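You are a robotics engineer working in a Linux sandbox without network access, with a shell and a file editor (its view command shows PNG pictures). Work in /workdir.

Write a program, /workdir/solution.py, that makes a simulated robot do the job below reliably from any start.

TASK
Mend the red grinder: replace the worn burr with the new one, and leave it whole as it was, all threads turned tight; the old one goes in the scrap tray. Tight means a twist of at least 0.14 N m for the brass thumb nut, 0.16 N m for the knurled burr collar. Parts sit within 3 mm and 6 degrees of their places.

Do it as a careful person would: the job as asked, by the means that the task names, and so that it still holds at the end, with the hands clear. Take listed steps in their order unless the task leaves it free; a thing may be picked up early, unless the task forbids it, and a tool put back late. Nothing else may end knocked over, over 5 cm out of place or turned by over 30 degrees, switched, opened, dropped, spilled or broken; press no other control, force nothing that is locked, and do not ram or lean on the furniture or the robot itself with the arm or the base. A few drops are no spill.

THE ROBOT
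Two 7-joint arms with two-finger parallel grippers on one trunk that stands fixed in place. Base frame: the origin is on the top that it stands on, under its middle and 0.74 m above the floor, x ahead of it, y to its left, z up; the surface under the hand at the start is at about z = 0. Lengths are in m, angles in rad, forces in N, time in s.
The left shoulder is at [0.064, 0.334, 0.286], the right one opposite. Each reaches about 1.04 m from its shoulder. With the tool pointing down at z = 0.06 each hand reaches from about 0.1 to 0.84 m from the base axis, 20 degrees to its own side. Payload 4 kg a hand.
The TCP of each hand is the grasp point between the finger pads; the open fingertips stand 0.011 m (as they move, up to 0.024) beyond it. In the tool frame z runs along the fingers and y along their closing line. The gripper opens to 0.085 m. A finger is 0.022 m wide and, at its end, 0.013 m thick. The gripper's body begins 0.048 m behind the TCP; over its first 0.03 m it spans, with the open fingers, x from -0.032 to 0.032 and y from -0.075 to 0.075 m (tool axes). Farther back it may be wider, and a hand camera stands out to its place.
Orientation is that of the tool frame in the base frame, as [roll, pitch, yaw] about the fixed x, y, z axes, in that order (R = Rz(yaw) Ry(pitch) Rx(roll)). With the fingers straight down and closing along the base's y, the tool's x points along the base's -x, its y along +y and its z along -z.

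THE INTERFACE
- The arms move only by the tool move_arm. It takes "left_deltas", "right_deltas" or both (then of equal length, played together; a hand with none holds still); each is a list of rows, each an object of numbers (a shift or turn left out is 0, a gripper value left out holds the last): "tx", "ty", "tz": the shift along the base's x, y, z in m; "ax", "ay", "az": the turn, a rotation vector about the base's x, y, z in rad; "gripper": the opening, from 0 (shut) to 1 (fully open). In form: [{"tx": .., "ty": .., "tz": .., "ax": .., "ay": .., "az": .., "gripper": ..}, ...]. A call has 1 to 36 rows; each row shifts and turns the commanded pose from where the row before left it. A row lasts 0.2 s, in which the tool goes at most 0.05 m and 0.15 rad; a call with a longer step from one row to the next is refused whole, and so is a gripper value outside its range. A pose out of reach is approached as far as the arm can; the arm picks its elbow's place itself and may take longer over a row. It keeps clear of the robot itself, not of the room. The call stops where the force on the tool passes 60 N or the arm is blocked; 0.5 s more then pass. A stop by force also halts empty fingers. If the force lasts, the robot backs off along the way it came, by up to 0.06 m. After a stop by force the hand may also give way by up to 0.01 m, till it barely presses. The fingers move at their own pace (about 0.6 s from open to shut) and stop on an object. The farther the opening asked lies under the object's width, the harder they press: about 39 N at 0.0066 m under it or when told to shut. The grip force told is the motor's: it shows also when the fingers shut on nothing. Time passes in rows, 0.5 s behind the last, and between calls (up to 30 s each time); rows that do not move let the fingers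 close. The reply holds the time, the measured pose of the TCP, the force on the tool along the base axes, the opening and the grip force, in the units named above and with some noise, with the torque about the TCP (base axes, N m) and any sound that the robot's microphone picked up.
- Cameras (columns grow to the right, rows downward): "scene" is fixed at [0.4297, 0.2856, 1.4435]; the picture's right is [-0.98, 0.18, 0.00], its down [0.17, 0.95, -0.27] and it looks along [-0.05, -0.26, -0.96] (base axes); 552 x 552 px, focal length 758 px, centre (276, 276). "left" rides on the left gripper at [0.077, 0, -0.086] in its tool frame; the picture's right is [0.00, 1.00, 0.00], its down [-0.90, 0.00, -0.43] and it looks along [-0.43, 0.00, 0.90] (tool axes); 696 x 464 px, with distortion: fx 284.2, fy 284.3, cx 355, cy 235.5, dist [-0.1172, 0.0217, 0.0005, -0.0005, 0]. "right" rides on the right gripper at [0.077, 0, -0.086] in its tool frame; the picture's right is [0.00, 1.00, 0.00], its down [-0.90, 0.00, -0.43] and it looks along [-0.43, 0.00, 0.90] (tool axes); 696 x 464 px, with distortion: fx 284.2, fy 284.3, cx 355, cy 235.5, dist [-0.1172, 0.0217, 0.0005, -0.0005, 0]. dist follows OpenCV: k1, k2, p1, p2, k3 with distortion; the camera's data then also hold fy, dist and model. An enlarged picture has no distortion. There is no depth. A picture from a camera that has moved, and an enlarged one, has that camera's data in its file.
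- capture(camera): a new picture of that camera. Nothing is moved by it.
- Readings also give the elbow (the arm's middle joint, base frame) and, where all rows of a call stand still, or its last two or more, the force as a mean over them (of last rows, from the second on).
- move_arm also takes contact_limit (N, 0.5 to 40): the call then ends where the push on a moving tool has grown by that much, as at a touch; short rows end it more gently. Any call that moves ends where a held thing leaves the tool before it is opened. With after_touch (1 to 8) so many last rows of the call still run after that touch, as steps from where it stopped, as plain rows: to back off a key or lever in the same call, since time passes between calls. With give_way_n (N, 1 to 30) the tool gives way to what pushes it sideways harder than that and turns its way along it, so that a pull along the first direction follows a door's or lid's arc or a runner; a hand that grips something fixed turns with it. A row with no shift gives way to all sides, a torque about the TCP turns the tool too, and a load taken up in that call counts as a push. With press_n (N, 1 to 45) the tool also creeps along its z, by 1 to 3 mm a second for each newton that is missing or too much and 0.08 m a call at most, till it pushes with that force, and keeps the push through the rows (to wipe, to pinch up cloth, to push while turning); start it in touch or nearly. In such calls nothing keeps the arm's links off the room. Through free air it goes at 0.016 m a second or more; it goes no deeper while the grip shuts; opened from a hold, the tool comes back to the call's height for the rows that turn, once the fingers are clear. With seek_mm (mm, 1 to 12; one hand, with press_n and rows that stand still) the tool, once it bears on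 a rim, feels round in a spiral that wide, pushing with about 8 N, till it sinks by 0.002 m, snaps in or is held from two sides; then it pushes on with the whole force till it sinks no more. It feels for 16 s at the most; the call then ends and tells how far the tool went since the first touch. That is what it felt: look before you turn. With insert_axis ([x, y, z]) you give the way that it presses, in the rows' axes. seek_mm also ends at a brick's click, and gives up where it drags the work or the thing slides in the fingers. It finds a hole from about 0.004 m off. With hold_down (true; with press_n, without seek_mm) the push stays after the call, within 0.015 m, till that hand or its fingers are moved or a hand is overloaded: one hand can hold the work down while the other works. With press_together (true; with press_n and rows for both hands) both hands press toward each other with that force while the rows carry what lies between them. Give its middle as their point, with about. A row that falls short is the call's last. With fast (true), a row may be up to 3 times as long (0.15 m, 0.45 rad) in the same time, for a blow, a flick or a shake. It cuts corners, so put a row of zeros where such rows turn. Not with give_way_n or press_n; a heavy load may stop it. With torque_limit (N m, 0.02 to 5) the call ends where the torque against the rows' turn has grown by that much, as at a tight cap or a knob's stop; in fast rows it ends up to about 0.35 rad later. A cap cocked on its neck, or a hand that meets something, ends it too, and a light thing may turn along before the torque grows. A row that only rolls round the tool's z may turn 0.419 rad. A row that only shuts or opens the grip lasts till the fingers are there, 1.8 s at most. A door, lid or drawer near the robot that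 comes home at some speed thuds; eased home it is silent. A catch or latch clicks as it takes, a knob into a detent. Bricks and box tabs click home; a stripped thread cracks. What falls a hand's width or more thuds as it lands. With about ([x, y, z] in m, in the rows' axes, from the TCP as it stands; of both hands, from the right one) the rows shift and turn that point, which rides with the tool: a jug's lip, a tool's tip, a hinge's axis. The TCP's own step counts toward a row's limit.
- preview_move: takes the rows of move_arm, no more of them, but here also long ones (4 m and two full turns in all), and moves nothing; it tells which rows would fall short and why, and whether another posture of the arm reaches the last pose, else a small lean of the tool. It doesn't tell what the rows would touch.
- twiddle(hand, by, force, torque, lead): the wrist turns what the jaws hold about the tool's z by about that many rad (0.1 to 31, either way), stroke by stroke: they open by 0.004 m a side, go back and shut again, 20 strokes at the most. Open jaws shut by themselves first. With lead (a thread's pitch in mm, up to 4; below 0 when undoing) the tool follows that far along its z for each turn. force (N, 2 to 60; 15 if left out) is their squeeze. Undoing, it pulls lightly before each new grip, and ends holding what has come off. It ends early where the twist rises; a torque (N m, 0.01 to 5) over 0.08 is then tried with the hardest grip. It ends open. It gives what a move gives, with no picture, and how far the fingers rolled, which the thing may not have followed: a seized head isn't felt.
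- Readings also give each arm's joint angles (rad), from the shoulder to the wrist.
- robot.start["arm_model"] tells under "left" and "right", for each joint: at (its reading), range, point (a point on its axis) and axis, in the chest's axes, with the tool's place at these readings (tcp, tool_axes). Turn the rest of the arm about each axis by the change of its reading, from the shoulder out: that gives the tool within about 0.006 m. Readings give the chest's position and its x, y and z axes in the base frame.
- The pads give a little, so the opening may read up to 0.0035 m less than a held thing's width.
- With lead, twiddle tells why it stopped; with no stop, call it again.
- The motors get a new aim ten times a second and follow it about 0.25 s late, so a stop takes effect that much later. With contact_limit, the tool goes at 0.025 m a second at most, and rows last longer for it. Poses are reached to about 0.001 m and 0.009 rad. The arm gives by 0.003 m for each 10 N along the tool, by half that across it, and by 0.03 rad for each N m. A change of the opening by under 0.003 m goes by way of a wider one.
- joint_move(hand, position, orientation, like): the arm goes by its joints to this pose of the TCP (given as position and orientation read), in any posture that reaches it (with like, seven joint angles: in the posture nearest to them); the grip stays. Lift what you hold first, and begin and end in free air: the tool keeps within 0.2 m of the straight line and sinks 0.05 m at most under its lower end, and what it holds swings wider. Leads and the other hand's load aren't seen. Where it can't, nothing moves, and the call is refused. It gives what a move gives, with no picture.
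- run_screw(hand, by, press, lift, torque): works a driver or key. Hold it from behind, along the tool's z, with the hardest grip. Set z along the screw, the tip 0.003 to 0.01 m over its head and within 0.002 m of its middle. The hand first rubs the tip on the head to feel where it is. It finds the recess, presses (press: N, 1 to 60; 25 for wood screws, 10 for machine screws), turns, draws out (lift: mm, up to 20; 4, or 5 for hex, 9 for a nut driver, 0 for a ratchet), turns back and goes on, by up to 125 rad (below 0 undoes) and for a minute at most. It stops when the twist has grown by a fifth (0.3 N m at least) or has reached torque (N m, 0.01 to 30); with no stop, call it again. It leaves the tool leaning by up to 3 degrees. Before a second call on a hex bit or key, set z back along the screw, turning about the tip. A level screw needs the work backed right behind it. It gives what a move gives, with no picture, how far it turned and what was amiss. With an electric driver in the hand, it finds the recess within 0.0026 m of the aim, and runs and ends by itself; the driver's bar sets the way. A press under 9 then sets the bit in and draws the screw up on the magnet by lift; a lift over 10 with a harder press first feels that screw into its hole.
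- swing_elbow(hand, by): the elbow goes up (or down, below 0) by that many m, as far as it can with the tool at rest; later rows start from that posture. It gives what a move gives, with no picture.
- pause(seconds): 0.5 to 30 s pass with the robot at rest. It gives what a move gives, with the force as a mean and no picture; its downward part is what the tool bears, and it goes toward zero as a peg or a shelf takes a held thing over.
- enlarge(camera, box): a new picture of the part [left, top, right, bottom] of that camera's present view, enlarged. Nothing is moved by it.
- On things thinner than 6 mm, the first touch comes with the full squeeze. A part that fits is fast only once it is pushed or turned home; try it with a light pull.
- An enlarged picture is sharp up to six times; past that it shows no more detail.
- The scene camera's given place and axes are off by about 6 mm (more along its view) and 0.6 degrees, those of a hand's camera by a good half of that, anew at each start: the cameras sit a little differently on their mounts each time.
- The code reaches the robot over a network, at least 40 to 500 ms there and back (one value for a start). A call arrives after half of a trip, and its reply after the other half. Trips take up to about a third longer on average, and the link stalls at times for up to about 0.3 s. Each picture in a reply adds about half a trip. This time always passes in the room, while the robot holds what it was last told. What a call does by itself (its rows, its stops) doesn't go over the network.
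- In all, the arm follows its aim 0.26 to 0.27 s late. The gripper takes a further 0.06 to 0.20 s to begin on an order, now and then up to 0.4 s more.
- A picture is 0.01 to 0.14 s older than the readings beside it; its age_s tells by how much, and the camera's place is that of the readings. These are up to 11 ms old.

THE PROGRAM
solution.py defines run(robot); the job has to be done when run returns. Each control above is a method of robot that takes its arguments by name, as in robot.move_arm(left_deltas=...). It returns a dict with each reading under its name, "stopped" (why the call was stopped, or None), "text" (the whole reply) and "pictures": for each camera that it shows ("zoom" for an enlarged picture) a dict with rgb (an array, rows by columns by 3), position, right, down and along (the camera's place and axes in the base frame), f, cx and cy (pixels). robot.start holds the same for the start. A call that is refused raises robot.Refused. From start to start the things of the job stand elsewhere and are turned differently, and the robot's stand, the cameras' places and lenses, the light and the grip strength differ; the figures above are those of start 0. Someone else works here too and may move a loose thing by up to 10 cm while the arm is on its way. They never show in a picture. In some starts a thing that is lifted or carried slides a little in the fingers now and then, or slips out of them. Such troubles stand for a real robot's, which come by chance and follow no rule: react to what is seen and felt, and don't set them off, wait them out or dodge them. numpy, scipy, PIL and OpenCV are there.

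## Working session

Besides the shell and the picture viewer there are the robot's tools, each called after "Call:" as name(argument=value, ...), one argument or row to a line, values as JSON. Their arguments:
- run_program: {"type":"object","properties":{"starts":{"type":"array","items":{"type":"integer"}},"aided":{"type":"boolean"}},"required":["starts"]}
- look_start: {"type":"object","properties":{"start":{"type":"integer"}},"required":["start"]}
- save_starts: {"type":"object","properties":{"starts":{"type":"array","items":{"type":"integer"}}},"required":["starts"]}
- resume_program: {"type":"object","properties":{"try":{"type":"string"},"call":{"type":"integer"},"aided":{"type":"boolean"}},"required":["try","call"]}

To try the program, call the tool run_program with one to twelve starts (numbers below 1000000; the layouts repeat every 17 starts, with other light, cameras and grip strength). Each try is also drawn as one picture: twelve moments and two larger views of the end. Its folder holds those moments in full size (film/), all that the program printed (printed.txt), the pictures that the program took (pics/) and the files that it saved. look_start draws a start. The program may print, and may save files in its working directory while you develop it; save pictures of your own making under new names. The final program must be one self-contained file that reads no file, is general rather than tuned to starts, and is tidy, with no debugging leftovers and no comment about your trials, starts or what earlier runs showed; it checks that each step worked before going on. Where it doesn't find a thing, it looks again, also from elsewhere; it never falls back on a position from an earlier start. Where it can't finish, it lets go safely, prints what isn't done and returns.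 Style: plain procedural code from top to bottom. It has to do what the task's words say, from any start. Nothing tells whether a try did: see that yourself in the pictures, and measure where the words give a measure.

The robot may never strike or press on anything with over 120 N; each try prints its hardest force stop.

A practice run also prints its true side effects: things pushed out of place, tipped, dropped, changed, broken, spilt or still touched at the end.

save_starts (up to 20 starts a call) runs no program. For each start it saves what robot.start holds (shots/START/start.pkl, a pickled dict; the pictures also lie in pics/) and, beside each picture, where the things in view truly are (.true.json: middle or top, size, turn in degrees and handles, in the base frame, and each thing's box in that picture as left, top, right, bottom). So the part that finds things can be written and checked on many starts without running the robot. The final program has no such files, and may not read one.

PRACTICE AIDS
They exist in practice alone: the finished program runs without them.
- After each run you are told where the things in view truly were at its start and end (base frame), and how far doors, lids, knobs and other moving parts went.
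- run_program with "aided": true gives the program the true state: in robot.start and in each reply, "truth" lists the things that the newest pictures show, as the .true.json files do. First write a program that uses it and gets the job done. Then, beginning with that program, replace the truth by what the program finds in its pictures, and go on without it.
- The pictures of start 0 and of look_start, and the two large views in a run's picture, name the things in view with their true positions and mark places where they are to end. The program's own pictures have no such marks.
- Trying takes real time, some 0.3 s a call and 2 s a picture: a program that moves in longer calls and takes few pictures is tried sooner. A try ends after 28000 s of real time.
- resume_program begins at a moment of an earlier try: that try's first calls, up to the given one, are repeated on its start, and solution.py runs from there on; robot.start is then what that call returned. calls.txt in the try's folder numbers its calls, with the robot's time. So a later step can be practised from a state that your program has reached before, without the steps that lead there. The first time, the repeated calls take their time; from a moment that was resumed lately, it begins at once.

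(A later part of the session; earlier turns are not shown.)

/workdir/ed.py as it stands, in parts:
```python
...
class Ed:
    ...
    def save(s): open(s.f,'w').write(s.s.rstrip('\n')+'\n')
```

Call:
run_program(
  starts=[112,113,114,115,116,117,118,119,120,121,122,123],
)

```text
start 112: the program ran to its end; ended at 906 s after 472 calls; force stops 0; side effects: gr burr worn was dropped, not set down; picture: runs/032_start112/film.png
truly, at the start (base frame, m): red grinder middle [0.486, -0.117, 0.093], turned 108.0 degrees; new burr middle [0.339, 0.123, 0.012], turned 30.0 degrees; bean funnel middle [0.456, -0.127, 0.223], turned 108.0 degrees; brass thumb nut middle [0.456, -0.127, 0.183], turned 108.0 degrees; knurled burr collar middle [0.456, -0.127, 0.173], turned 108.0 degrees; scrap top [0.191, 0.064, 0.004], turned 135.0 degrees
truly, at the end (base frame, m): red grinder middle [0.485, -0.117, 0.093], turned 109.0 degrees; new burr middle [0.455, -0.128, 0.164], turned 28.0 degrees; bean funnel middle [0.455, -0.128, 0.223], turned 108.0 degrees; brass thumb nut middle [0.455, -0.128, 0.183], turned 6.0 degrees; knurled burr collar middle [0.455, -0.128, 0.173], turned -33.0 degrees; worn burr middle [0.212, 0.021, 0.018], turned 39.0 degrees; scrap top [0.189, 0.063, 0.004], turned 133.0 degrees; scrap tray middle [0.189, 0.063, 0.014], turned 133.0 degrees
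The nut slipped out of the fingers.
The worn burr slipped out of the fingers.
The grinder is mended, and the worn burr is in the scrap tray.

start 113: the program ran to its end; ended at 664 s after 355 calls; force stops 0; side effects: none; picture: runs/032_start113/film.png
truly, at the start (base frame, m): red grinder middle [0.344, -0.183, 0.093], turned 114.0 degrees; new burr middle [0.132, 0.176, 0.012], turned -8.0 degrees; bean funnel middle [0.316, -0.196, 0.223], turned 114.0 degrees; brass thumb nut middle [0.316, -0.196, 0.183], turned 114.0 degrees; knurled burr collar middle [0.316, -0.196, 0.173], turned 114.0 degrees; scrap top [0.305, 0.066, 0.004], turned 177.0 degrees; scrap tray middle [0.305, 0.066, 0.014], turned 177.0 degrees
truly, at the end (base frame, m): red grinder middle [0.344, -0.183, 0.093], turned 115.0 degrees; bean funnel middle [0.316, -0.196, 0.223], turned 118.0 degrees; knurled burr collar middle [0.316, -0.196, 0.173], turned -27.0 degrees; worn burr middle [0.305, 0.069, 0.016], turned 160.0 degrees; scrap top [0.305, 0.066, 0.004], turned 177.0 degrees; scrap tray middle [0.305, 0.066, 0.014], turned 177.0 degrees
The grinder is mended, and the worn burr is in the scrap tray.

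start 114: the program ran to its end; ended at 800 s after 397 calls; force stops 0; side effects: none; picture: runs/032_start114/film.png
truly, at the start (base frame, m): red grinder middle [0.283, -0.14, 0.093], turned 114.0 degrees; new burr middle [0.323, 0.131, 0.012], turned 2.0 degrees; bean funnel middle [0.254, -0.152, 0.223], turned 114.0 degrees; brass thumb nut middle [0.254, -0.152, 0.183], turned 114.0 degrees; knurled burr collar middle [0.254, -0.152, 0.173], turned 114.0 degrees; scrap top [0.208, 0.072, 0.004], turned -156.0 degrees; leaflet middle [0.433, -0.528, 0.133], turned 125.0 degrees
truly, at the end (base frame, m): red grinder middle [0.283, -0.14, 0.093], turned 114.0 degrees; new burr middle [0.255, -0.152, 0.164], turned 1.0 degrees; bean funnel middle [0.255, -0.152, 0.223], turned 118.0 degrees; brass thumb nut middle [0.254, -0.153, 0.183], turned -170.0 degrees; knurled burr collar middle [0.254, -0.153, 0.173], turned -25.0 degrees; worn burr middle [0.141, 0.071, 0.018], turned -19.0 degrees; scrap top [0.184, 0.061, 0.004], turned -156.0 degrees; scrap tray middle [0.184, 0.061, 0.014], turned -156.0 degrees
The worn burr slipped out of the fingers.
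The grinder is mended, and the worn burr is in the scrap tray.

start 115: the program ran to its end; ended at 738 s after 401 calls; force stops 0; side effects: none; picture: runs/032_start115/film.png
truly, at the start (base frame, m): red grinder middle [0.378, -0.118, 0.093], turned 158.0 degrees; new burr middle [0.318, 0.157, 0.012], turned -38.0 degrees; bean funnel middle [0.366, -0.147, 0.223], turned 158.0 degrees; brass thumb nut middle [0.366, -0.147, 0.183], turned 158.0 degrees; knurled burr collar middle [0.366, -0.147, 0.173], turned 158.0 degrees; scrap top [0.191, 0.134, 0.004], turned 135.0 degrees; scrap tray middle [0.191, 0.134, 0.014], turned 135.0 degrees
truly, at the end (base frame, m): red grinder middle [0.376, -0.12, 0.093], turned 159.0 degrees; new burr middle [0.365, -0.15, 0.164], turned -38.0 degrees; bean funnel middle [0.364, -0.15, 0.223], turned 158.0 degrees; brass thumb nut middle [0.365, -0.149, 0.183], turned -124.0 degrees; knurled burr collar middle [0.365, -0.149, 0.173], turned 19.0 degrees; worn burr middle [0.19, 0.137, 0.016], turned 162.0 degrees; scrap top [0.191, 0.135, 0.004], turned 135.0 degrees; scrap tray middle [0.191, 0.135, 0.014], turned 135.0 degrees
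The grinder is mended, and the worn burr is in the scrap tray.

start 116: the program ran to its end; ended at 809 s after 468 calls; force stops 0; side effects: none; picture: runs/032_start116/film.png
truly, at the start (base frame, m): red grinder middle [0.401, -0.025, 0.093], turned 113.0 degrees; new burr middle [0.329, -0.17, 0.012], turned 47.0 degrees; bean funnel middle [0.372, -0.037, 0.223], turned 113.0 degrees; brass thumb nut middle [0.372, -0.037, 0.183], turned 113.0 degrees; knurled burr collar middle [0.372, -0.037, 0.173], turned 113.0 degrees; scrap top [0.253, 0.171, 0.004], turned -96.0 degrees; scrap tray middle [0.253, 0.171, 0.014], turned -96.0 degrees
truly, at the end (base frame, m): red grinder middle [0.401, -0.025, 0.093], turned 114.0 degrees; new burr middle [0.372, -0.038, 0.164], turned 149.0 degrees; bean funnel middle [0.373, -0.038, 0.223], turned 113.0 degrees; brass thumb nut middle [0.372, -0.038, 0.183], turned -167.0 degrees; knurled burr collar middle [0.372, -0.038, 0.173], turned -37.0 degrees; worn burr middle [0.252, 0.171, 0.016], turned 66.0 degrees; scrap top [0.253, 0.171, 0.004], turned -96.0 degrees; scrap tray middle [0.253, 0.171, 0.014], turned -96.0 degrees
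The grinder is mended, and the worn burr is in the scrap tray.

start 117: the program ran to its end; ended at 825 s after 390 calls; force stops 0; side effects: none; picture: runs/032_start117/film.png
truly, at the start (base frame, m): red grinder middle [0.435, -0.234, 0.093], turned -175.0 degrees; new burr middle [0.269, -0.115, 0.012], turned -178.0 degrees; bean funnel middle [0.437, -0.266, 0.223], turned -175.0 degrees; brass thumb nut middle [0.437, -0.266, 0.183], turned -175.0 degrees; knurled burr collar middle [0.437, -0.266, 0.173], turned -175.0 degrees; scrap top [0.307, 0.016, 0.004], turned -51.0 degrees; leaflet middle [0.319, -0.54, 0.133], turned 125.0 degrees; scrap tray middle [0.307, 0.016, 0.014], turned -51.0 degrees
truly, at the end (base frame, m): red grinder middle [0.434, -0.235, 0.093], turned -175.0 degrees; new burr middle [0.437, -0.267, 0.164], turned 179.0 degrees; bean funnel middle [0.438, -0.267, 0.223], turned -175.0 degrees; brass thumb nut middle [0.437, -0.267, 0.183], turned -63.0 degrees; knurled burr collar middle [0.437, -0.267, 0.173], turned 46.0 degrees; worn burr middle [0.304, 0.02, 0.016], turned -179.0 degrees; scrap top [0.307, 0.016, 0.004], turned -51.0 degrees; scrap tray middle [0.307, 0.016, 0.014], turned -51.0 degrees
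The grinder is mended, and the worn burr is in the scrap tray.

start 118: the program ran to its end; ended at 725 s after 385 calls; force stops 0; side effects: none; picture: runs/032_start118/film.png
truly, at the start (base frame, m): red grinder middle [0.439, -0.118, 0.093], turned 77.0 degrees; new burr middle [0.29, 0.046, 0.012], turned -40.0 degrees; bean funnel middle [0.408, -0.111, 0.223], turned 77.0 degrees; knurled burr collar middle [0.408, -0.111, 0.173], turned 77.0 degrees; scrap top [0.191, 0.134, 0.004], turned 135.0 degrees; scrap tray middle [0.191, 0.134, 0.014], turned 135.0 degrees
truly, at the end (base frame, m): red grinder middle [0.438, -0.12, 0.093], turned 78.0 degrees; new burr middle [0.407, -0.114, 0.164], turned 28.0 degrees; bean funnel middle [0.407, -0.113, 0.223], turned 77.0 degrees; knurled burr collar middle [0.407, -0.113, 0.173], turned -60.0 degrees; worn burr middle [0.191, 0.135, 0.016], turned 81.0 degrees; scrap top [0.191, 0.134, 0.004], turned 135.0 degrees; scrap tray middle [0.191, 0.134, 0.014], turned 135.0 degrees
The grinder is mended, and the worn burr is in the scrap tray.

start 119: the program ran to its end; ended at 896 s after 466 calls; force stops 0; side effects: none; picture: runs/032_start119/film.png
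truly, at the start (base frame, m): red grinder middle [0.478, -0.14, 0.093], turned 86.0 degrees; new burr middle [0.299, 0.038, 0.012], turned -159.0 degrees; bean funnel middle [0.446, -0.138, 0.223], turned 86.0 degrees; brass thumb nut middle [0.446, -0.138, 0.183], turned 86.0 degrees; knurled burr collar middle [0.446, -0.138, 0.173], turned 86.0 degrees; scrap top [0.156, 0.099, 0.004], turned 135.0 degrees
truly, at the end (base frame, m): red grinder middle [0.477, -0.14, 0.093], turned 87.0 degrees; new burr middle [0.445, -0.139, 0.164], turned -124.0 degrees; bean funnel middle [0.446, -0.139, 0.223], turned 70.0 degrees; brass thumb nut middle [0.446, -0.138, 0.183], turned 136.0 degrees; knurled burr collar middle [0.446, -0.138, 0.173], turned -46.0 degrees; worn burr middle [0.155, 0.1, 0.016], turned 89.0 degrees; scrap top [0.156, 0.099, 0.004], turned 135.0 degrees; scrap tray middle [0.156, 0.099, 0.014], turned 135.0 degrees
The funnel slipped out of the fingers.
The grinder is mended, and the worn burr is in the scrap tray.

start 120: the program ran to its end; ended at 951 s after 533 calls; force stops 0; side effects: none; picture: runs/032_start120/film.png
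truly, at the start (base frame, m): red grinder middle [0.481, -0.116, 0.093], turned 146.0 degrees; new burr middle [0.277, -0.029, 0.012], turned 162.0 degrees; bean funnel middle [0.463, -0.142, 0.223], turned 146.0 degrees; knurled burr collar middle [0.463, -0.142, 0.173], turned 146.0 degrees; scrap top [0.191, 0.134, 0.004], turned 135.0 degrees
truly, at the end (base frame, m): red grinder middle [0.48, -0.116, 0.093], turned 147.0 degrees; new burr middle [0.462, -0.142, 0.164], turned 162.0 degrees; bean funnel middle [0.462, -0.143, 0.223], turned 88.0 degrees; knurled burr collar middle [0.462, -0.143, 0.173], turned 12.0 degrees; worn burr middle [0.183, 0.122, 0.016], turned -141.0 degrees; scrap top [0.191, 0.134, 0.004], turned 135.0 degrees; scrap tray middle [0.191, 0.134, 0.014], turned 135.0 degrees
The funnel slipped out of the fingers.
The funnel slipped out of the fingers.
The worn burr slipped out of the fingers.
The grinder is mended, and the worn burr is in the scrap tray.

start 121: the program ran to its end; ended at 711 s after 368 calls; force stops 0; side effects: none; picture: runs/032_start121/film.png
truly, at the start (base frame, m): red grinder middle [0.344, -0.179, 0.093], turned 85.0 degrees; new burr middle [0.262, 0.192, 0.012], turned 51.0 degrees; bean funnel middle [0.313, -0.176, 0.223], turned 85.0 degrees; brass thumb nut middle [0.313, -0.176, 0.183], turned 85.0 degrees; knurled burr collar middle [0.313, -0.176, 0.173], turned 85.0 degrees; scrap top [0.12, 0.134, 0.004], turned 135.0 degrees
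truly, at the end (base frame, m): red grinder middle [0.343, -0.178, 0.093], turned 85.0 degrees; new burr middle [0.312, -0.175, 0.164], turned 50.0 degrees; bean funnel middle [0.312, -0.176, 0.223], turned 84.0 degrees; brass thumb nut middle [0.312, -0.176, 0.183], turned 147.0 degrees; knurled burr collar middle [0.312, -0.176, 0.173], turned -50.0 degrees; worn burr middle [0.121, 0.139, 0.016], turned 87.0 degrees; scrap top [0.12, 0.134, 0.004], turned 135.0 degrees; scrap tray middle [0.12, 0.134, 0.014], turned 135.0 degrees
The grinder is mended, and the worn burr is in the scrap tray.

start 122: the program ran to its end; ended at 639 s after 352 calls; force stops 0; side effects: none; picture: runs/032_start122/film.png
truly, at the start (base frame, m): red grinder middle [0.461, -0.253, 0.093], turned 91.0 degrees; new burr middle [0.369, -0.053, 0.012], turned 69.0 degrees; bean funnel middle [0.43, -0.253, 0.223], turned 91.0 degrees; brass thumb nut middle [0.43, -0.253, 0.183], turned 91.0 degrees; knurled burr collar middle [0.43, -0.253, 0.173], turned 91.0 degrees; scrap top [0.191, 0.064, 0.004], turned 135.0 degrees; leaflet middle [0.341, -0.534, 0.133], turned 121.0 degrees
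truly, at the end (base frame, m): red grinder middle [0.46, -0.254, 0.093], turned 92.0 degrees; new burr middle [0.429, -0.255, 0.164], turned 69.0 degrees; bean funnel middle [0.429, -0.256, 0.223], turned 91.0 degrees; brass thumb nut middle [0.429, -0.255, 0.183], turned -170.0 degrees; knurled burr collar middle [0.429, -0.255, 0.173], turned -43.0 degrees; worn burr middle [0.189, 0.064, 0.016], turned 93.0 degrees; scrap top [0.191, 0.064, 0.004], turned 135.0 degrees; scrap tray middle [0.191, 0.064, 0.014], turned 135.0 degrees
The grinder is mended, and the worn burr is in the scrap tray.

start 123: the program ran to its end; ended at 739 s after 395 calls; force stops 0; side effects: none; picture: runs/032_start123/film.png
truly, at the start (base frame, m): red grinder middle [0.52, -0.142, 0.093], turned 134.0 degrees; new burr middle [0.434, -0.049, 0.012], turned 15.0 degrees; bean funnel middle [0.497, -0.164, 0.223], turned 134.0 degrees; brass thumb nut middle [0.497, -0.164, 0.183], turned 134.0 degrees; knurled burr collar middle [0.497, -0.164, 0.173], turned 134.0 degrees; worn burr middle [0.497, -0.164, 0.164], turned 134.0 degrees; scrap top [0.294, -0.007, 0.004], turned -60.0 degrees; scrap tray middle [0.294, -0.007, 0.014], turned -60.0 degrees
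truly, at the end (base frame, m): red grinder middle [0.519, -0.143, 0.093], turned 135.0 degrees; new burr middle [0.497, -0.164, 0.164], turned -91.0 degrees; bean funnel middle [0.497, -0.164, 0.223], turned 134.0 degrees; brass thumb nut middle [0.497, -0.165, 0.183], turned -125.0 degrees; knurled burr collar middle [0.497, -0.165, 0.173], turned -4.0 degrees; worn burr middle [0.293, -0.006, 0.016], turned 123.0 degrees; scrap top [0.294, -0.007, 0.004], turned -60.0 degrees; scrap tray middle [0.294, -0.007, 0.014], turned -60.0 degrees
The grinder is mended, and the worn burr is in the scrap tray.
```

```bash
cd /workdir && cmp solution.py main_v6.py && echo same && ls runs | tail -14 && wc -l solution.py && ls runs/032_start112
```

```text
same
031_start80
031_start81
032_start112
032_start113
032_start114
032_start115
032_start116
032_start117
032_start118
032_start119
032_start120
032_start121
032_start122
032_start123
1509 solution.py
calls.txt
film
film.png
pics
printed.txt
solution.py
```

View /workdir/runs/032_start112/film.png

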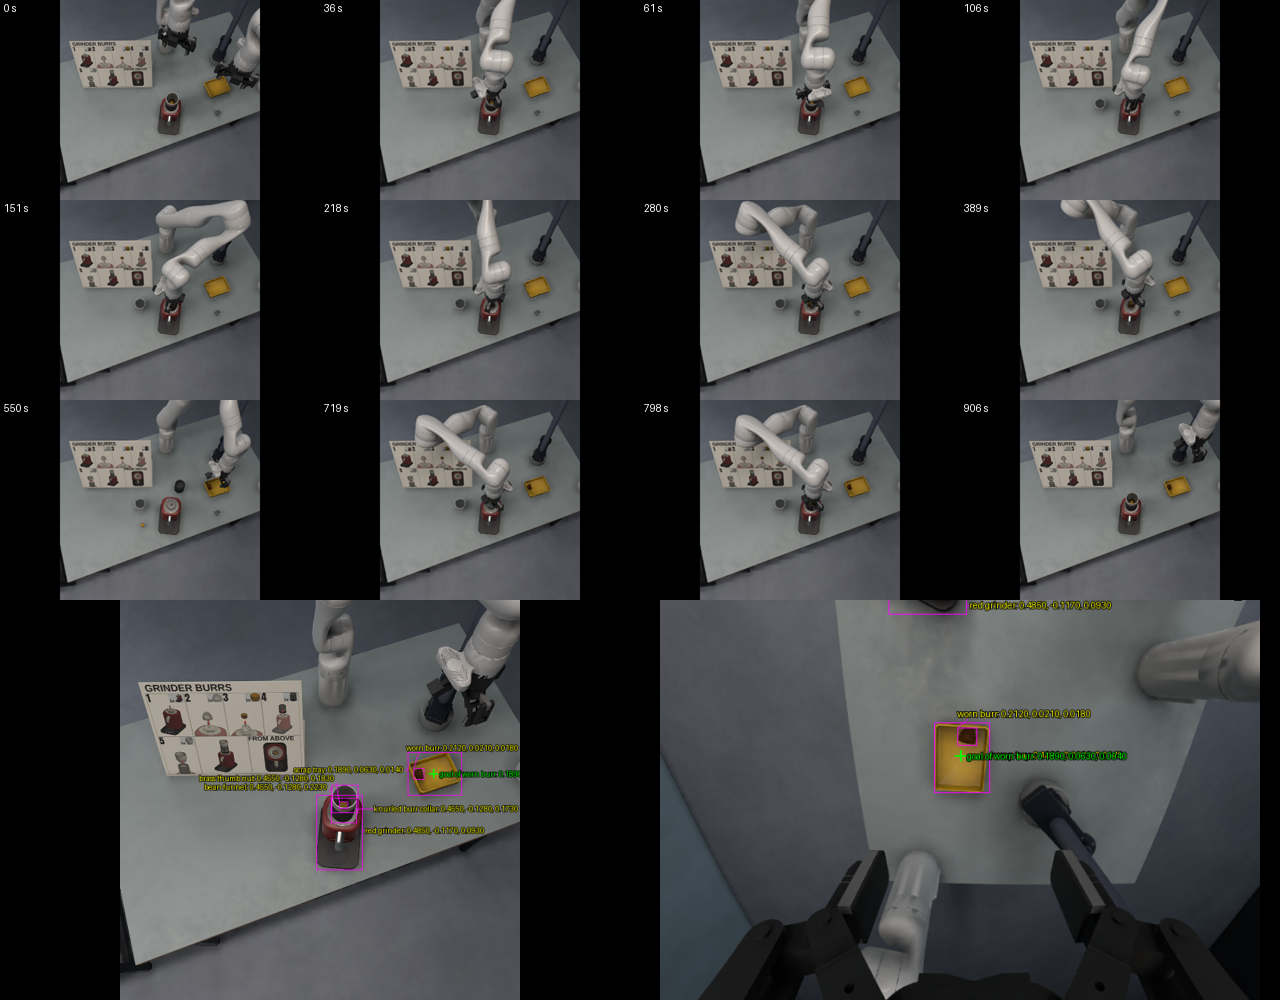

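View /workdir/runs/032_start113/film.png

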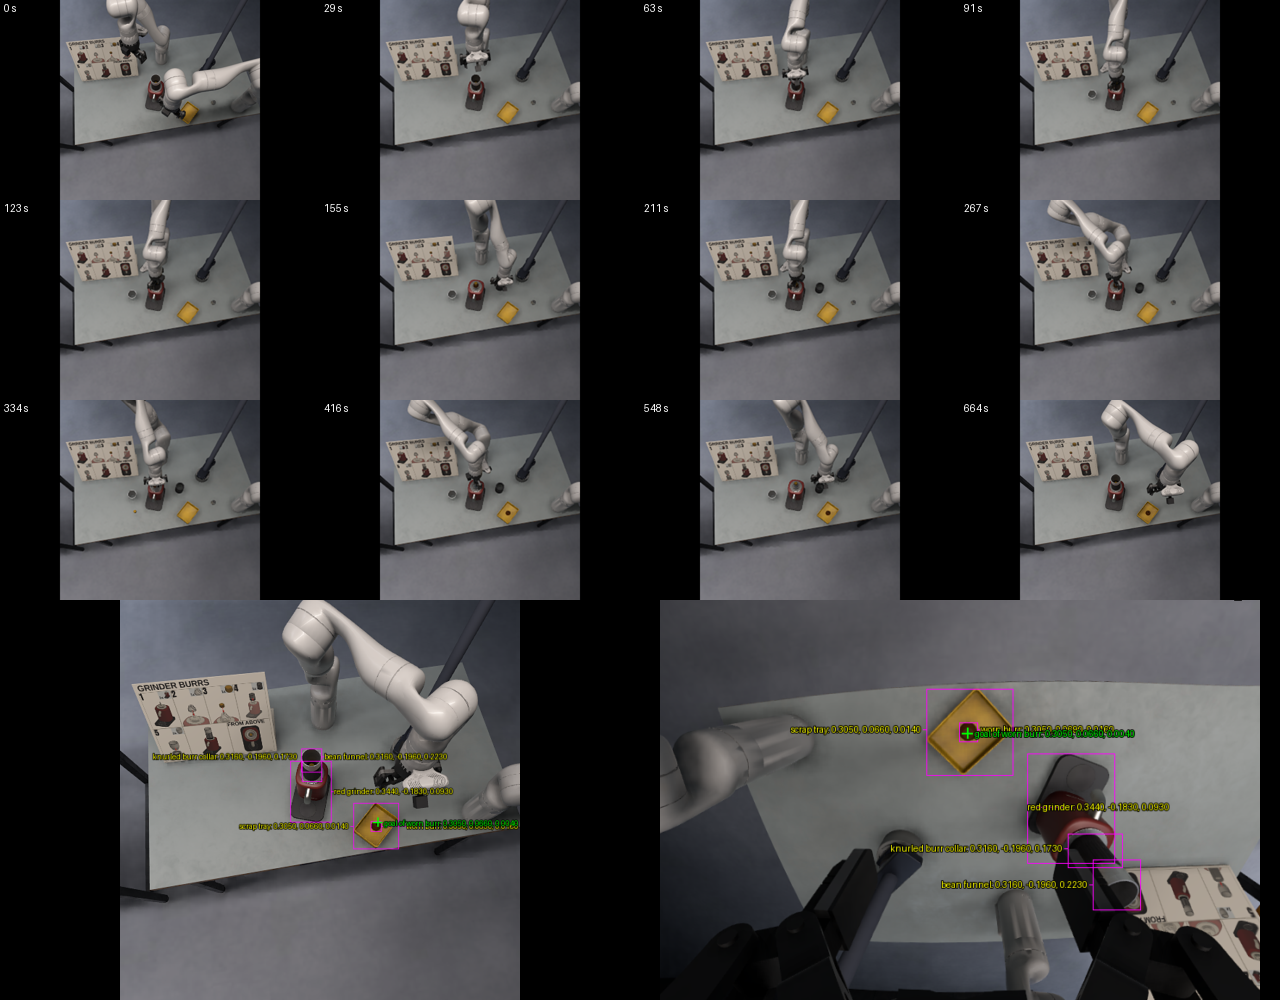

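View /workdir/runs/032_start114/film.png

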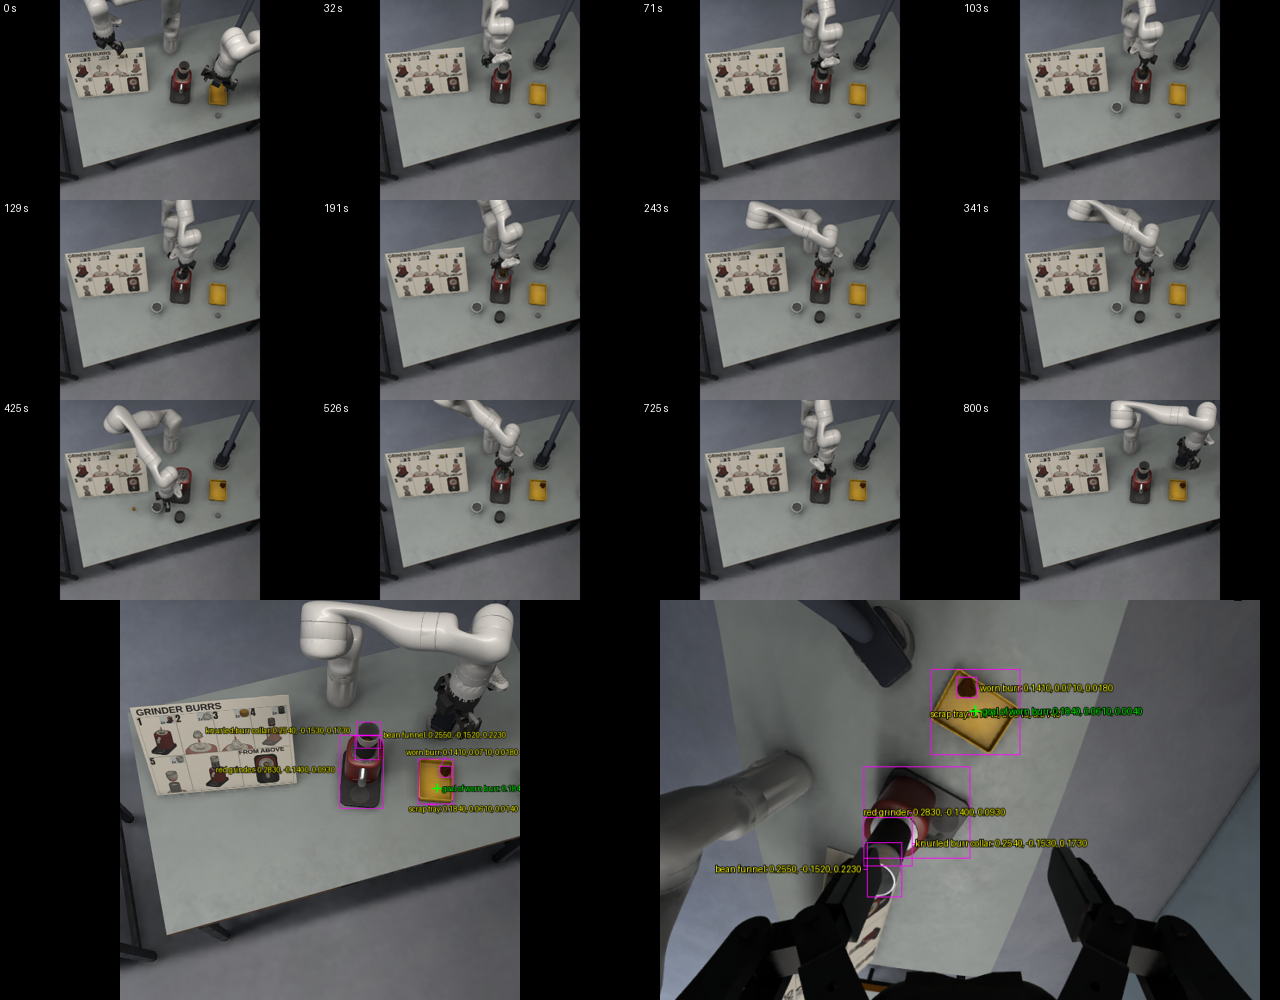

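View /workdir/runs/032_start120/film.png

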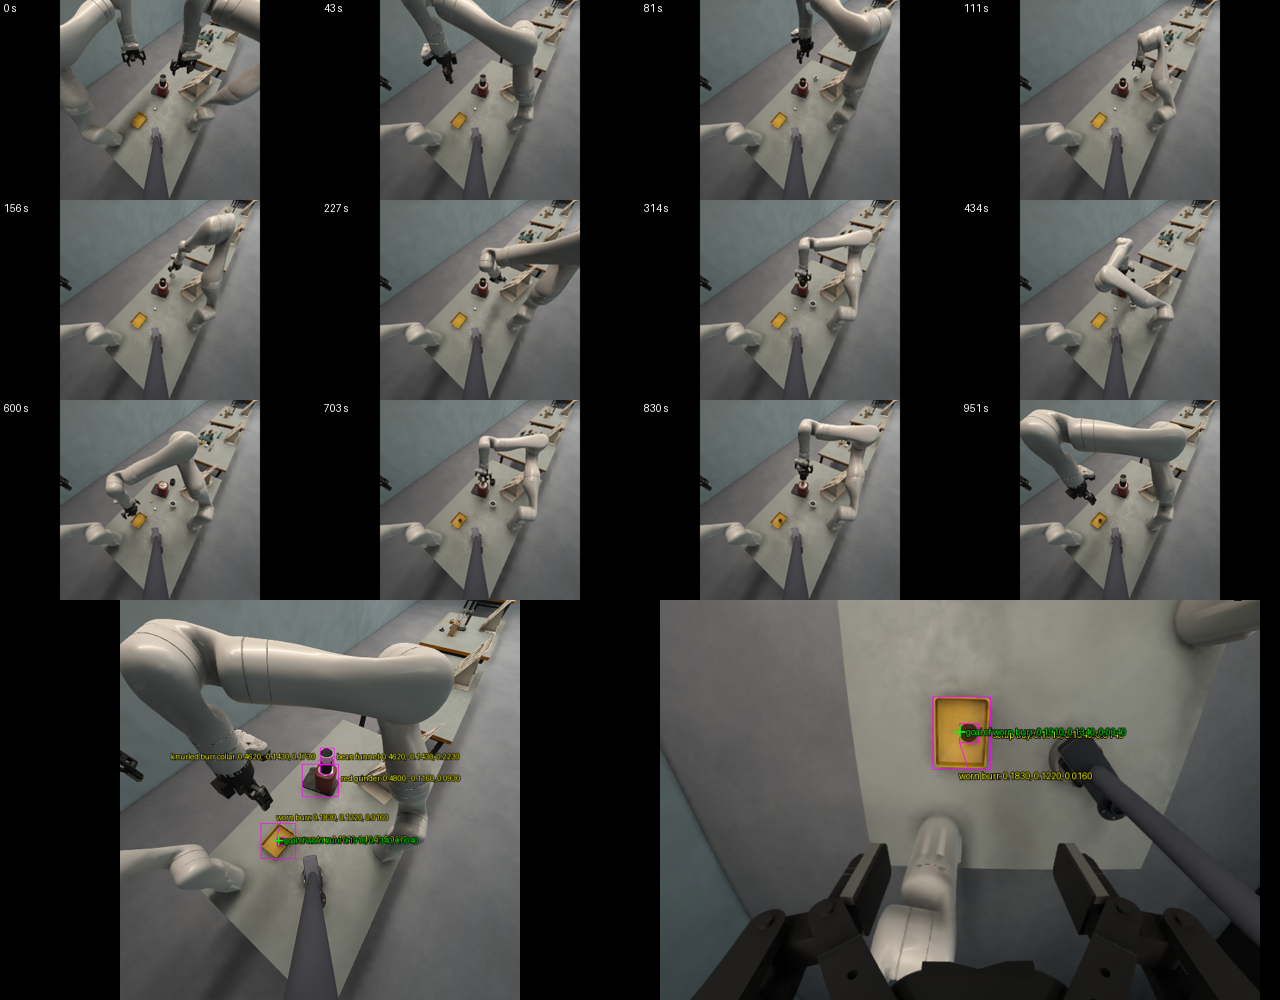

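```bash
cd /workdir && for s in 112 113 114 115 116 117 118 119 120 121 122 123; do echo "== $s"; cat runs/032_start$s/printed.txt | cut -c1-200 | head -30; done
```

```text
== 112
The nut slipped out of the fingers.
The worn burr slipped out of the fingers.
The grinder is mended, and the worn burr is in the scrap tray.
== 113
The grinder is mended, and the worn burr is in the scrap tray.
== 114
The worn burr slipped out of the fingers.
The grinder is mended, and the worn burr is in the scrap tray.
== 115
The grinder is mended, and the worn burr is in the scrap tray.
== 116
The grinder is mended, and the worn burr is in the scrap tray.
== 117
The grinder is mended, and the worn burr is in the scrap tray.
== 118
The grinder is mended, and the worn burr is in the scrap tray.
== 119
The funnel slipped out of the fingers.
The grinder is mended, and the worn burr is in the scrap tray.
== 120
The funnel slipped out of the fingers.
The funnel slipped out of the fingers.
The worn burr slipped out of the fingers.
The grinder is mended, and the worn burr is in the scrap tray.
== 121
The grinder is mended, and the worn burr is in the scrap tray.
== 122
The grinder is mended, and the worn burr is in the scrap tray.
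== 123
The grinder is mended, and the worn burr is in the scrap tray.
```

```bash
cd /workdir && for s in 113 118 120; do echo "== $s"; ls runs/032_start$s/pics | grep png | tr '\n' ' '; echo; grep -n -i -E "twiddle|torque" runs/032_start$s/calls.txt | cut -c1-220 | tail -14; done; sed -n 1,5p runs/032_start113/calls.txt | cut -c1-250
```

```text
== 113
000_left.png 000_right.png 000_scene.png 005_right.png 006_zoom.png 010_zoom.png 011_right.png 014_zoom.png 018_zoom.png 021_zoom.png 022_right.png 026_zoom.png 030_zoom.png 031_right.png 034_right.png 036_right.png 037_zoom.png 040_zoom.png 041_zoom.png 059_zoom.png 062_zoom.png 063_zoom.png 112_zoom.png 114_zoom.png 115_zoom.png 190_zoom.png 192_zoom.png 193_zoom.png 202_right.png 210_zoom.png 213_zoom.png 217_zoom.png 224_zoom.png 225_zoom.png 232_zoom.png 236_zoom.png 237_zoom.png 241_zoom.png 245_zoom.png 251_zoom.png 252_zoom.png 255_zoom.png 258_zoom.png 315_zoom.png 316_zoom.png 319_zoom.png 324_zoom.png 331_zoom.png 332_zoom.png 337_zoom.png 366_zoom.png 367_zoom.png 370_zoom.png 374_zoom.png 385_zoom.png 386_zoom.png 390_zoom.png 394_zoom.png 395_zoom.png 398_zoom.png 
== 118
000_left.png 000_right.png 000_scene.png 005_right.png 006_zoom.png 010_zoom.png 011_right.png 016_zoom.png 020_zoom.png 023_zoom.png 024_right.png 028_zoom.png 032_zoom.png 033_right.png 037_right.png 039_right.png 040_zoom.png 043_zoom.png 044_zoom.png 063_zoom.png 065_zoom.png 066_zoom.png 119_zoom.png 121_zoom.png 122_zoom.png 210_zoom.png 213_zoom.png 214_zoom.png 223_right.png 231_zoom.png 234_zoom.png 238_zoom.png 247_zoom.png 248_zoom.png 255_zoom.png 259_zoom.png 260_zoom.png 263_zoom.png 268_zoom.png 276_zoom.png 277_zoom.png 280_zoom.png 347_zoom.png 348_zoom.png 351_zoom.png 355_zoom.png 362_zoom.png 363_zoom.png 370_zoom.png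 397_zoom.png 398_zoom.png 401_zoom.png 407_zoom.png 417_zoom.png 418_zoom.png 422_zoom.png 426_zoom.png 427_zoom.png 430_zoom.png 
== 120
000_left.png 000_right.png 000_scene.png 005_right.png 006_zoom.png 010_zoom.png 011_right.png 014_zoom.png 018_zoom.png 021_zoom.png 022_right.png 026_zoom.png 030_zoom.png 031_right.png 034_right.png 036_right.png 037_zoom.png 041_zoom.png 042_zoom.png 061_right.png 063_right.png 066_right.png 069_right.png 074_zoom.png 079_zoom.png 097_zoom.png 136_right.png 138_right.png 141_right.png 143_right.png 148_zoom.png 151_zoom.png 156_zoom.png 188_zoom.png 190_zoom.png 191_zoom.png 241_zoom.png 243_zoom.png 244_zoom.png 322_zoom.png 324_zoom.png 325_zoom.png 336_right.png 339_right.png 341_right.png 343_right.png 346_zoom.png 349_zoom.png 353_zoom.png 356_zoom.png 362_zoom.png 374_right.png 382_zoom.png 386_zoom.png 389_zoom.png 393_zoom.png 401_zoom.png 402_zoom.png 406_zoom.png 410_zoom.png 411_zoom.png 414_zoom.png 418_zoom.png 426_zoom.png 427_zoom.png 434_zoom.png 498_zoom.png 499_zoom.png 502_zoom.png 506_zoom.png 514_zoom.png 515_zoom.png 519_zoom.png 521_zoom.png 551_zoom.png 552_zoom.png 555_zoom.png 559_zoom.png 569_zoom.png 570_zoom.png 573_zoom.png 577_zoom.png 578_zoom.png 581_zoom.png 584_zoom.png 
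1 3.9 s move_arm
2 8.7 s joint_move
3 9.9 s move_arm
4 10.0 s capture
5 10.3 s enlarge
```

```bash
cd /workdir && grep -n "^def " solution.py | tail -50; sed -n '/^def run(/,$p' solution.py
```

```text
827:def see_axis(reach):
837:def find_grinder():
851:def over_grinder(height, yaw):
864:def calibrate():
901:def map_table(pictures):
918:def find_tray(near):
925:def neighbours(point):
929:def close_up(name, point, reach):
936:def examine(name, point, reach):
955:def examine_axis(name):
964:def examine_top(name):
975:def changed_places(name):
988:def glimpses(name, poses):
999:def search(name):
1016:def find(name):
1037:def survey():
1059:def held_body(position, tool):
1064:def hold(body, position, tool):
1070:def see_held():
1082:def wide_enough(width):
1086:def breadth(body, yaw):
1091:def tips_below(width, lean):
1096:def grip_pose(body, yaw, lean=0.0, aside=0.0):
1112:def yaws_along(heading):
1118:def righting_lean(axis, lean):
1125:def choose_grip(body):
1155:def close_on(body, pose):
1166:def back_off():
1173:def pick(body):
1193:def placing(point, yaw, lean=0.0):
1202:def let_go():
1208:def set_down(pose):
1219:def free_spot(leans):
1255:def park():
1264:def scrap():
1282:def turn_rows(name, step, count):
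1287:def regrip(name, height, yaw):
1297:def comes_free():
1306:def unscrew(name, height):
1323:def take_off(body):
1340:def seat(name):
1364:def screw_down(name):
1393:def take(body):
1406:def put_away(body):
1412:def held_straight():
1418:def remove(name):
1433:def fit(name):
1460:def begin(robot):
1482:def withdraw():
1495:def run(robot):
def run(robot):
    steps = [('take off the', remove, name) for name in ('funnel', 'collar', 'nut', 'worn burr')]
    steps += [('fit the', fit, name) for name in ('new burr', 'nut', 'collar', 'funnel')]
    steps += [('check the', remove, 'worn burr')]
    try:
        begin(robot)
        survey()
        while steps:
            _, action, name = steps[0]
            action(name)
            steps.pop(0)
        print('The grinder is mended, and the worn burr is in the scrap tray.')
    except (Stuck, robot.Refused) as reason:
        print(f'Stopped: {reason}. Not done:', ', '.join(f'{words} {name}' for words, _, name in steps))
    withdraw()
```

```bash
cd /workdir && python3 - <<'E'
from PIL import Image, ImageDraw
sets={113:[245,251,252,315,316,366,394,395],118:[268,276,277,347,348,397,426,427],120:[418,426,427,498,499,551,577,578]}
W=230
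im=Image.new('RGB',(W*8,W*3))
d=ImageDraw.Draw(im)
for r,(s,l) in enumerate(sets.items()):
    for c,n in enumerate(l):
        p=Image.open(f'runs/032_start{s}/pics/{n:03d}_zoom.png').convert('RGB'); p.thumbnail((W,W))
        im.paste(p,(c*W,r*W)); d.text((c*W+3,r*W+3),f'{s}:{n}',fill='yellow')
im.save('check_032_inside.png')
E
sed -n '1340,1460p' solution.py
```

```text
def seat(name):
    """Lower the held part onto its place, or onto the start of its thread; true if it is there."""
    part = PARTS[name]
    yaw = YAW_HIGH if part['thread'] else YAW_EASY
    rest = part['seat'] + part['thread'] * part['lead']
    for _ in range(3):
        if not over_grinder(placing(stack_top() * UP, yaw)[2] + SAG + 0.01, yaw):
            return False
        foot = held_body(arm['at'], arm['tool'].as_matrix())[1]
        pose = np.r_[arm['at'] + grinder_axis() + (part['entry'] + 0.003) * UP - foot, yaw, 0]
        if feel(pose):
            settle(pose)
        feel(raised(arm['aim'], rest - part['entry'] - 0.008), step=0.0015, limit=4)
        body = see_held()
        if body and body[1][2] > rest + 0.0018:
            send([{}] * 3, press_n=6, seek_mm=4)
            body = see_held()
        if body and abs(body[1][2] - rest) < 0.002 and on_axis(body):
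            return True
        if not feel(raised(arm['aim'], stack_top() + 0.015 - rest), limit=10):
            return True
    return False


def screw_down(name):
    """Turn a part down its thread and tighten it; true if it got tight at the thread's end."""
    part = PARTS[name]
    arm['held'], world['bodies'][name] = None, (name, grinder_axis() + part['seat'] * UP, UP)
    home = grip_pose(world['bodies'][name], YAW_HIGH)[2]
    turned, twists, tight = 0.0, None, False
    while turned < part['thread'] + 8 and not tight and apart(arm['at'], grinder_axis()) < 0.006:
        left = part['thread'] - turned
        if arm['aim'][3] < YAW_LOW + 0.1:
            regrip(name, home + max(left, 0) * part['lead'], YAW_HIGH)
        start = arm['aim'][3]
        room = start - YAW_LOW
        if twists is None:
            step, way = (0.4, min(room, left - 1.5)) if left > 2 else (0.08, min(room, 2.8))
            count = int(np.ceil(way / step))
            if not send(turn_rows(name, -way / count, count), torque_limit=0.2):
                twists = []
        else:
            send(turn_rows(name, -0.02, 1))
            twists.append(arm['reply']['right_ft_torque'][2])
            tight = (len(twists) > 1 and twists[-1] > TIGHT and twists[-2] + twists[-1] > 2 * TIGHT_ENOUGH
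                     or len(twists) > 25 and np.mean(twists[-10:]) > TIGHT_ENOUGH)
            if len(twists) > 4 and np.mean(twists[-4:]) < 0.08:
                twists = None
        turned += max(start - arm['aim'][3], 0.02)
    back_off()
    return tight and turned > part['thread'] - 4


def take(body):
    """Take a part off the grinder or the table; if a taller one stands in the way, move that instead."""
    if on_axis(body):
        return take_off(body)
    for other in list(world['bodies'].values()):
        close = apart(middle(other), middle(body)) < girth(other) + girth(body) + 0.025
        if close and other[0] in ('funnel', 'collar') and span(body)[1] < span(other)[1] < 0.1:
            pick(find(other[0]))
            if arm['held']:
                return park()
    pick(body)


def put_away(body):
    if body[0] == 'worn burr':
        return in_tray(middle(body)) and span(body)[0] < 0.015
    return tilt(body) < 0.07 and span(body)[0] < 0.003


def held_straight():
    """Whether the held part is upright and in the middle of the fingers."""
    _, foot, axis = arm['held']
    return axis[2] < -0.997 and abs(foot[0]) < 0.003


def remove(name):
    """Take a part off the grinder, and see it standing on the table or, if worn, lying in the tray."""
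    for _ in range(TRIES):
        try:
            body = find(name)
            if put_away(body):
                return
            take(body)
            if arm['held']:
                scrap() if name == 'worn burr' else park()
        except Slipped:
            print(f'The {name} slipped out of the fingers.')
    raise Stuck(f'the {name} could not be taken off and put away')


def fit(name):
    """Put a part on the grinder, tighten it if it has a thread, and see that it sits right."""
    part, fitted = PARTS[name], False
    for _ in range(TRIES):
        try:
            body = find(name)
            if fitted and on_axis(body) and abs(body[1][2] - part['seat']) < 0.0028 and tilt(body) < 0.07:
                world['bodies'][name] = (name, grinder_axis() + part['seat'] * UP, UP)
                return
            fitted = False
            take(body)
            if not arm['held']:
                continue
            if not (held_straight() and seat(name)):
                park()
            elif part['thread']:
                fitted = screw_down(name)
            else:
                let_go()
                fitted = True
        except Slipped:
            print(f'The {name} slipped out of the fingers.')
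    raise Stuck(f'the {name} could not be fitted')


# ---------------------------------------------------------------- the job

def begin(robot):
```

View /workdir/check_032_inside.png

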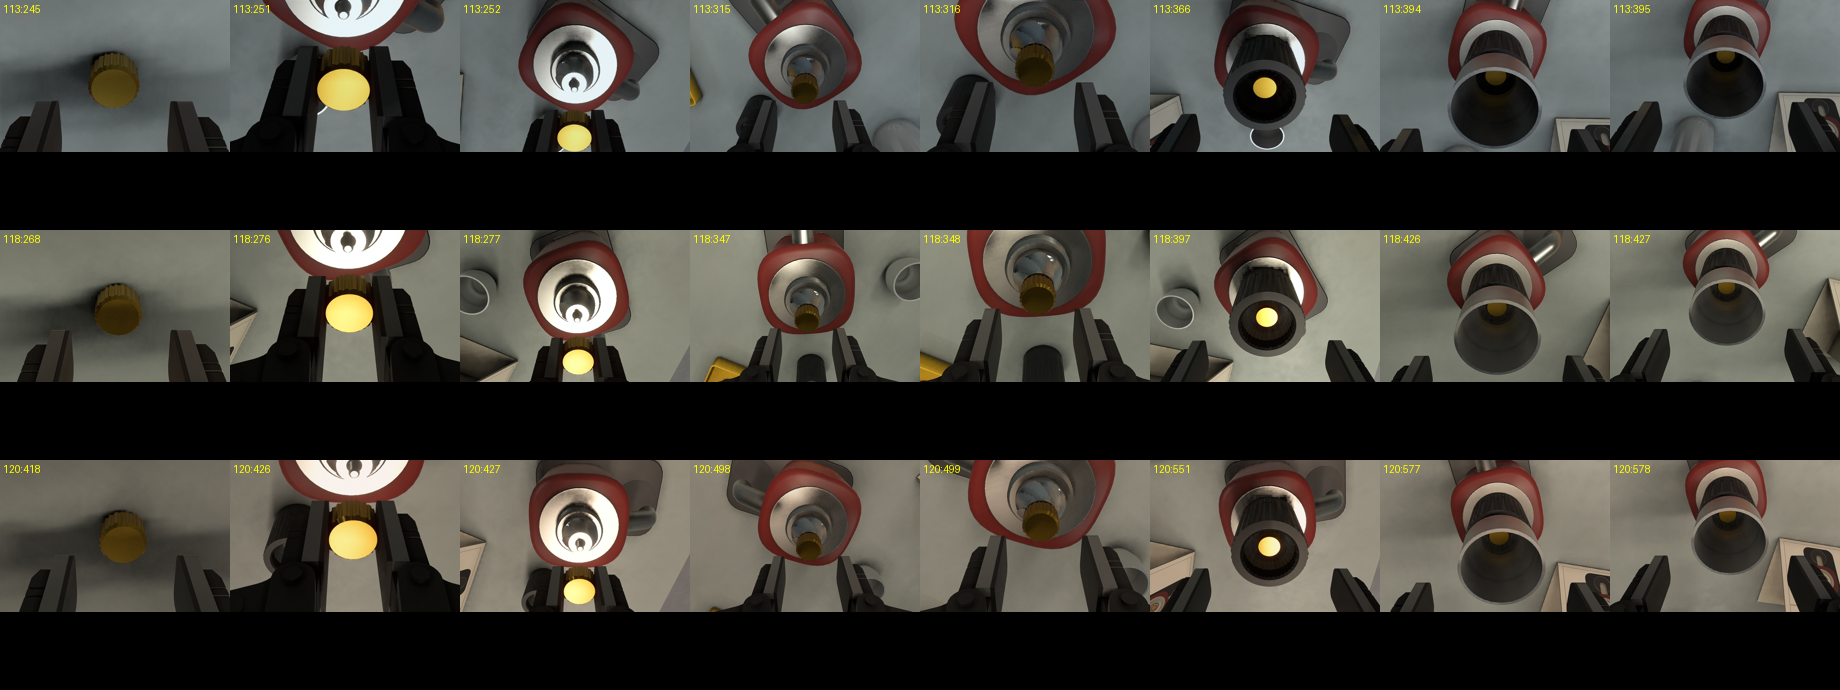

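```bash
cd /workdir && for s in 112 117 123; do cmp solution.py runs/032_start$s/solution.py && echo "same as tried $s"; done; python3 -c "import ast;ast.parse(open('solution.py').read());print('parses')"; grep -n -E "open\(|pickle|truth|imwrite|\.save\(|^import|^from|^TIGHT" solution.py
```

```text
same as tried 112
same as tried 117
same as tried 123
parses
9:from itertools import chain
11:import cv2
12:import numpy as np
13:from scipy.spatial.transform import Rotation
62:TIGHT, TIGHT_ENOUGH = 0.30, 0.22  # N m: the twist aimed at, and the least if the fingers slide first
```

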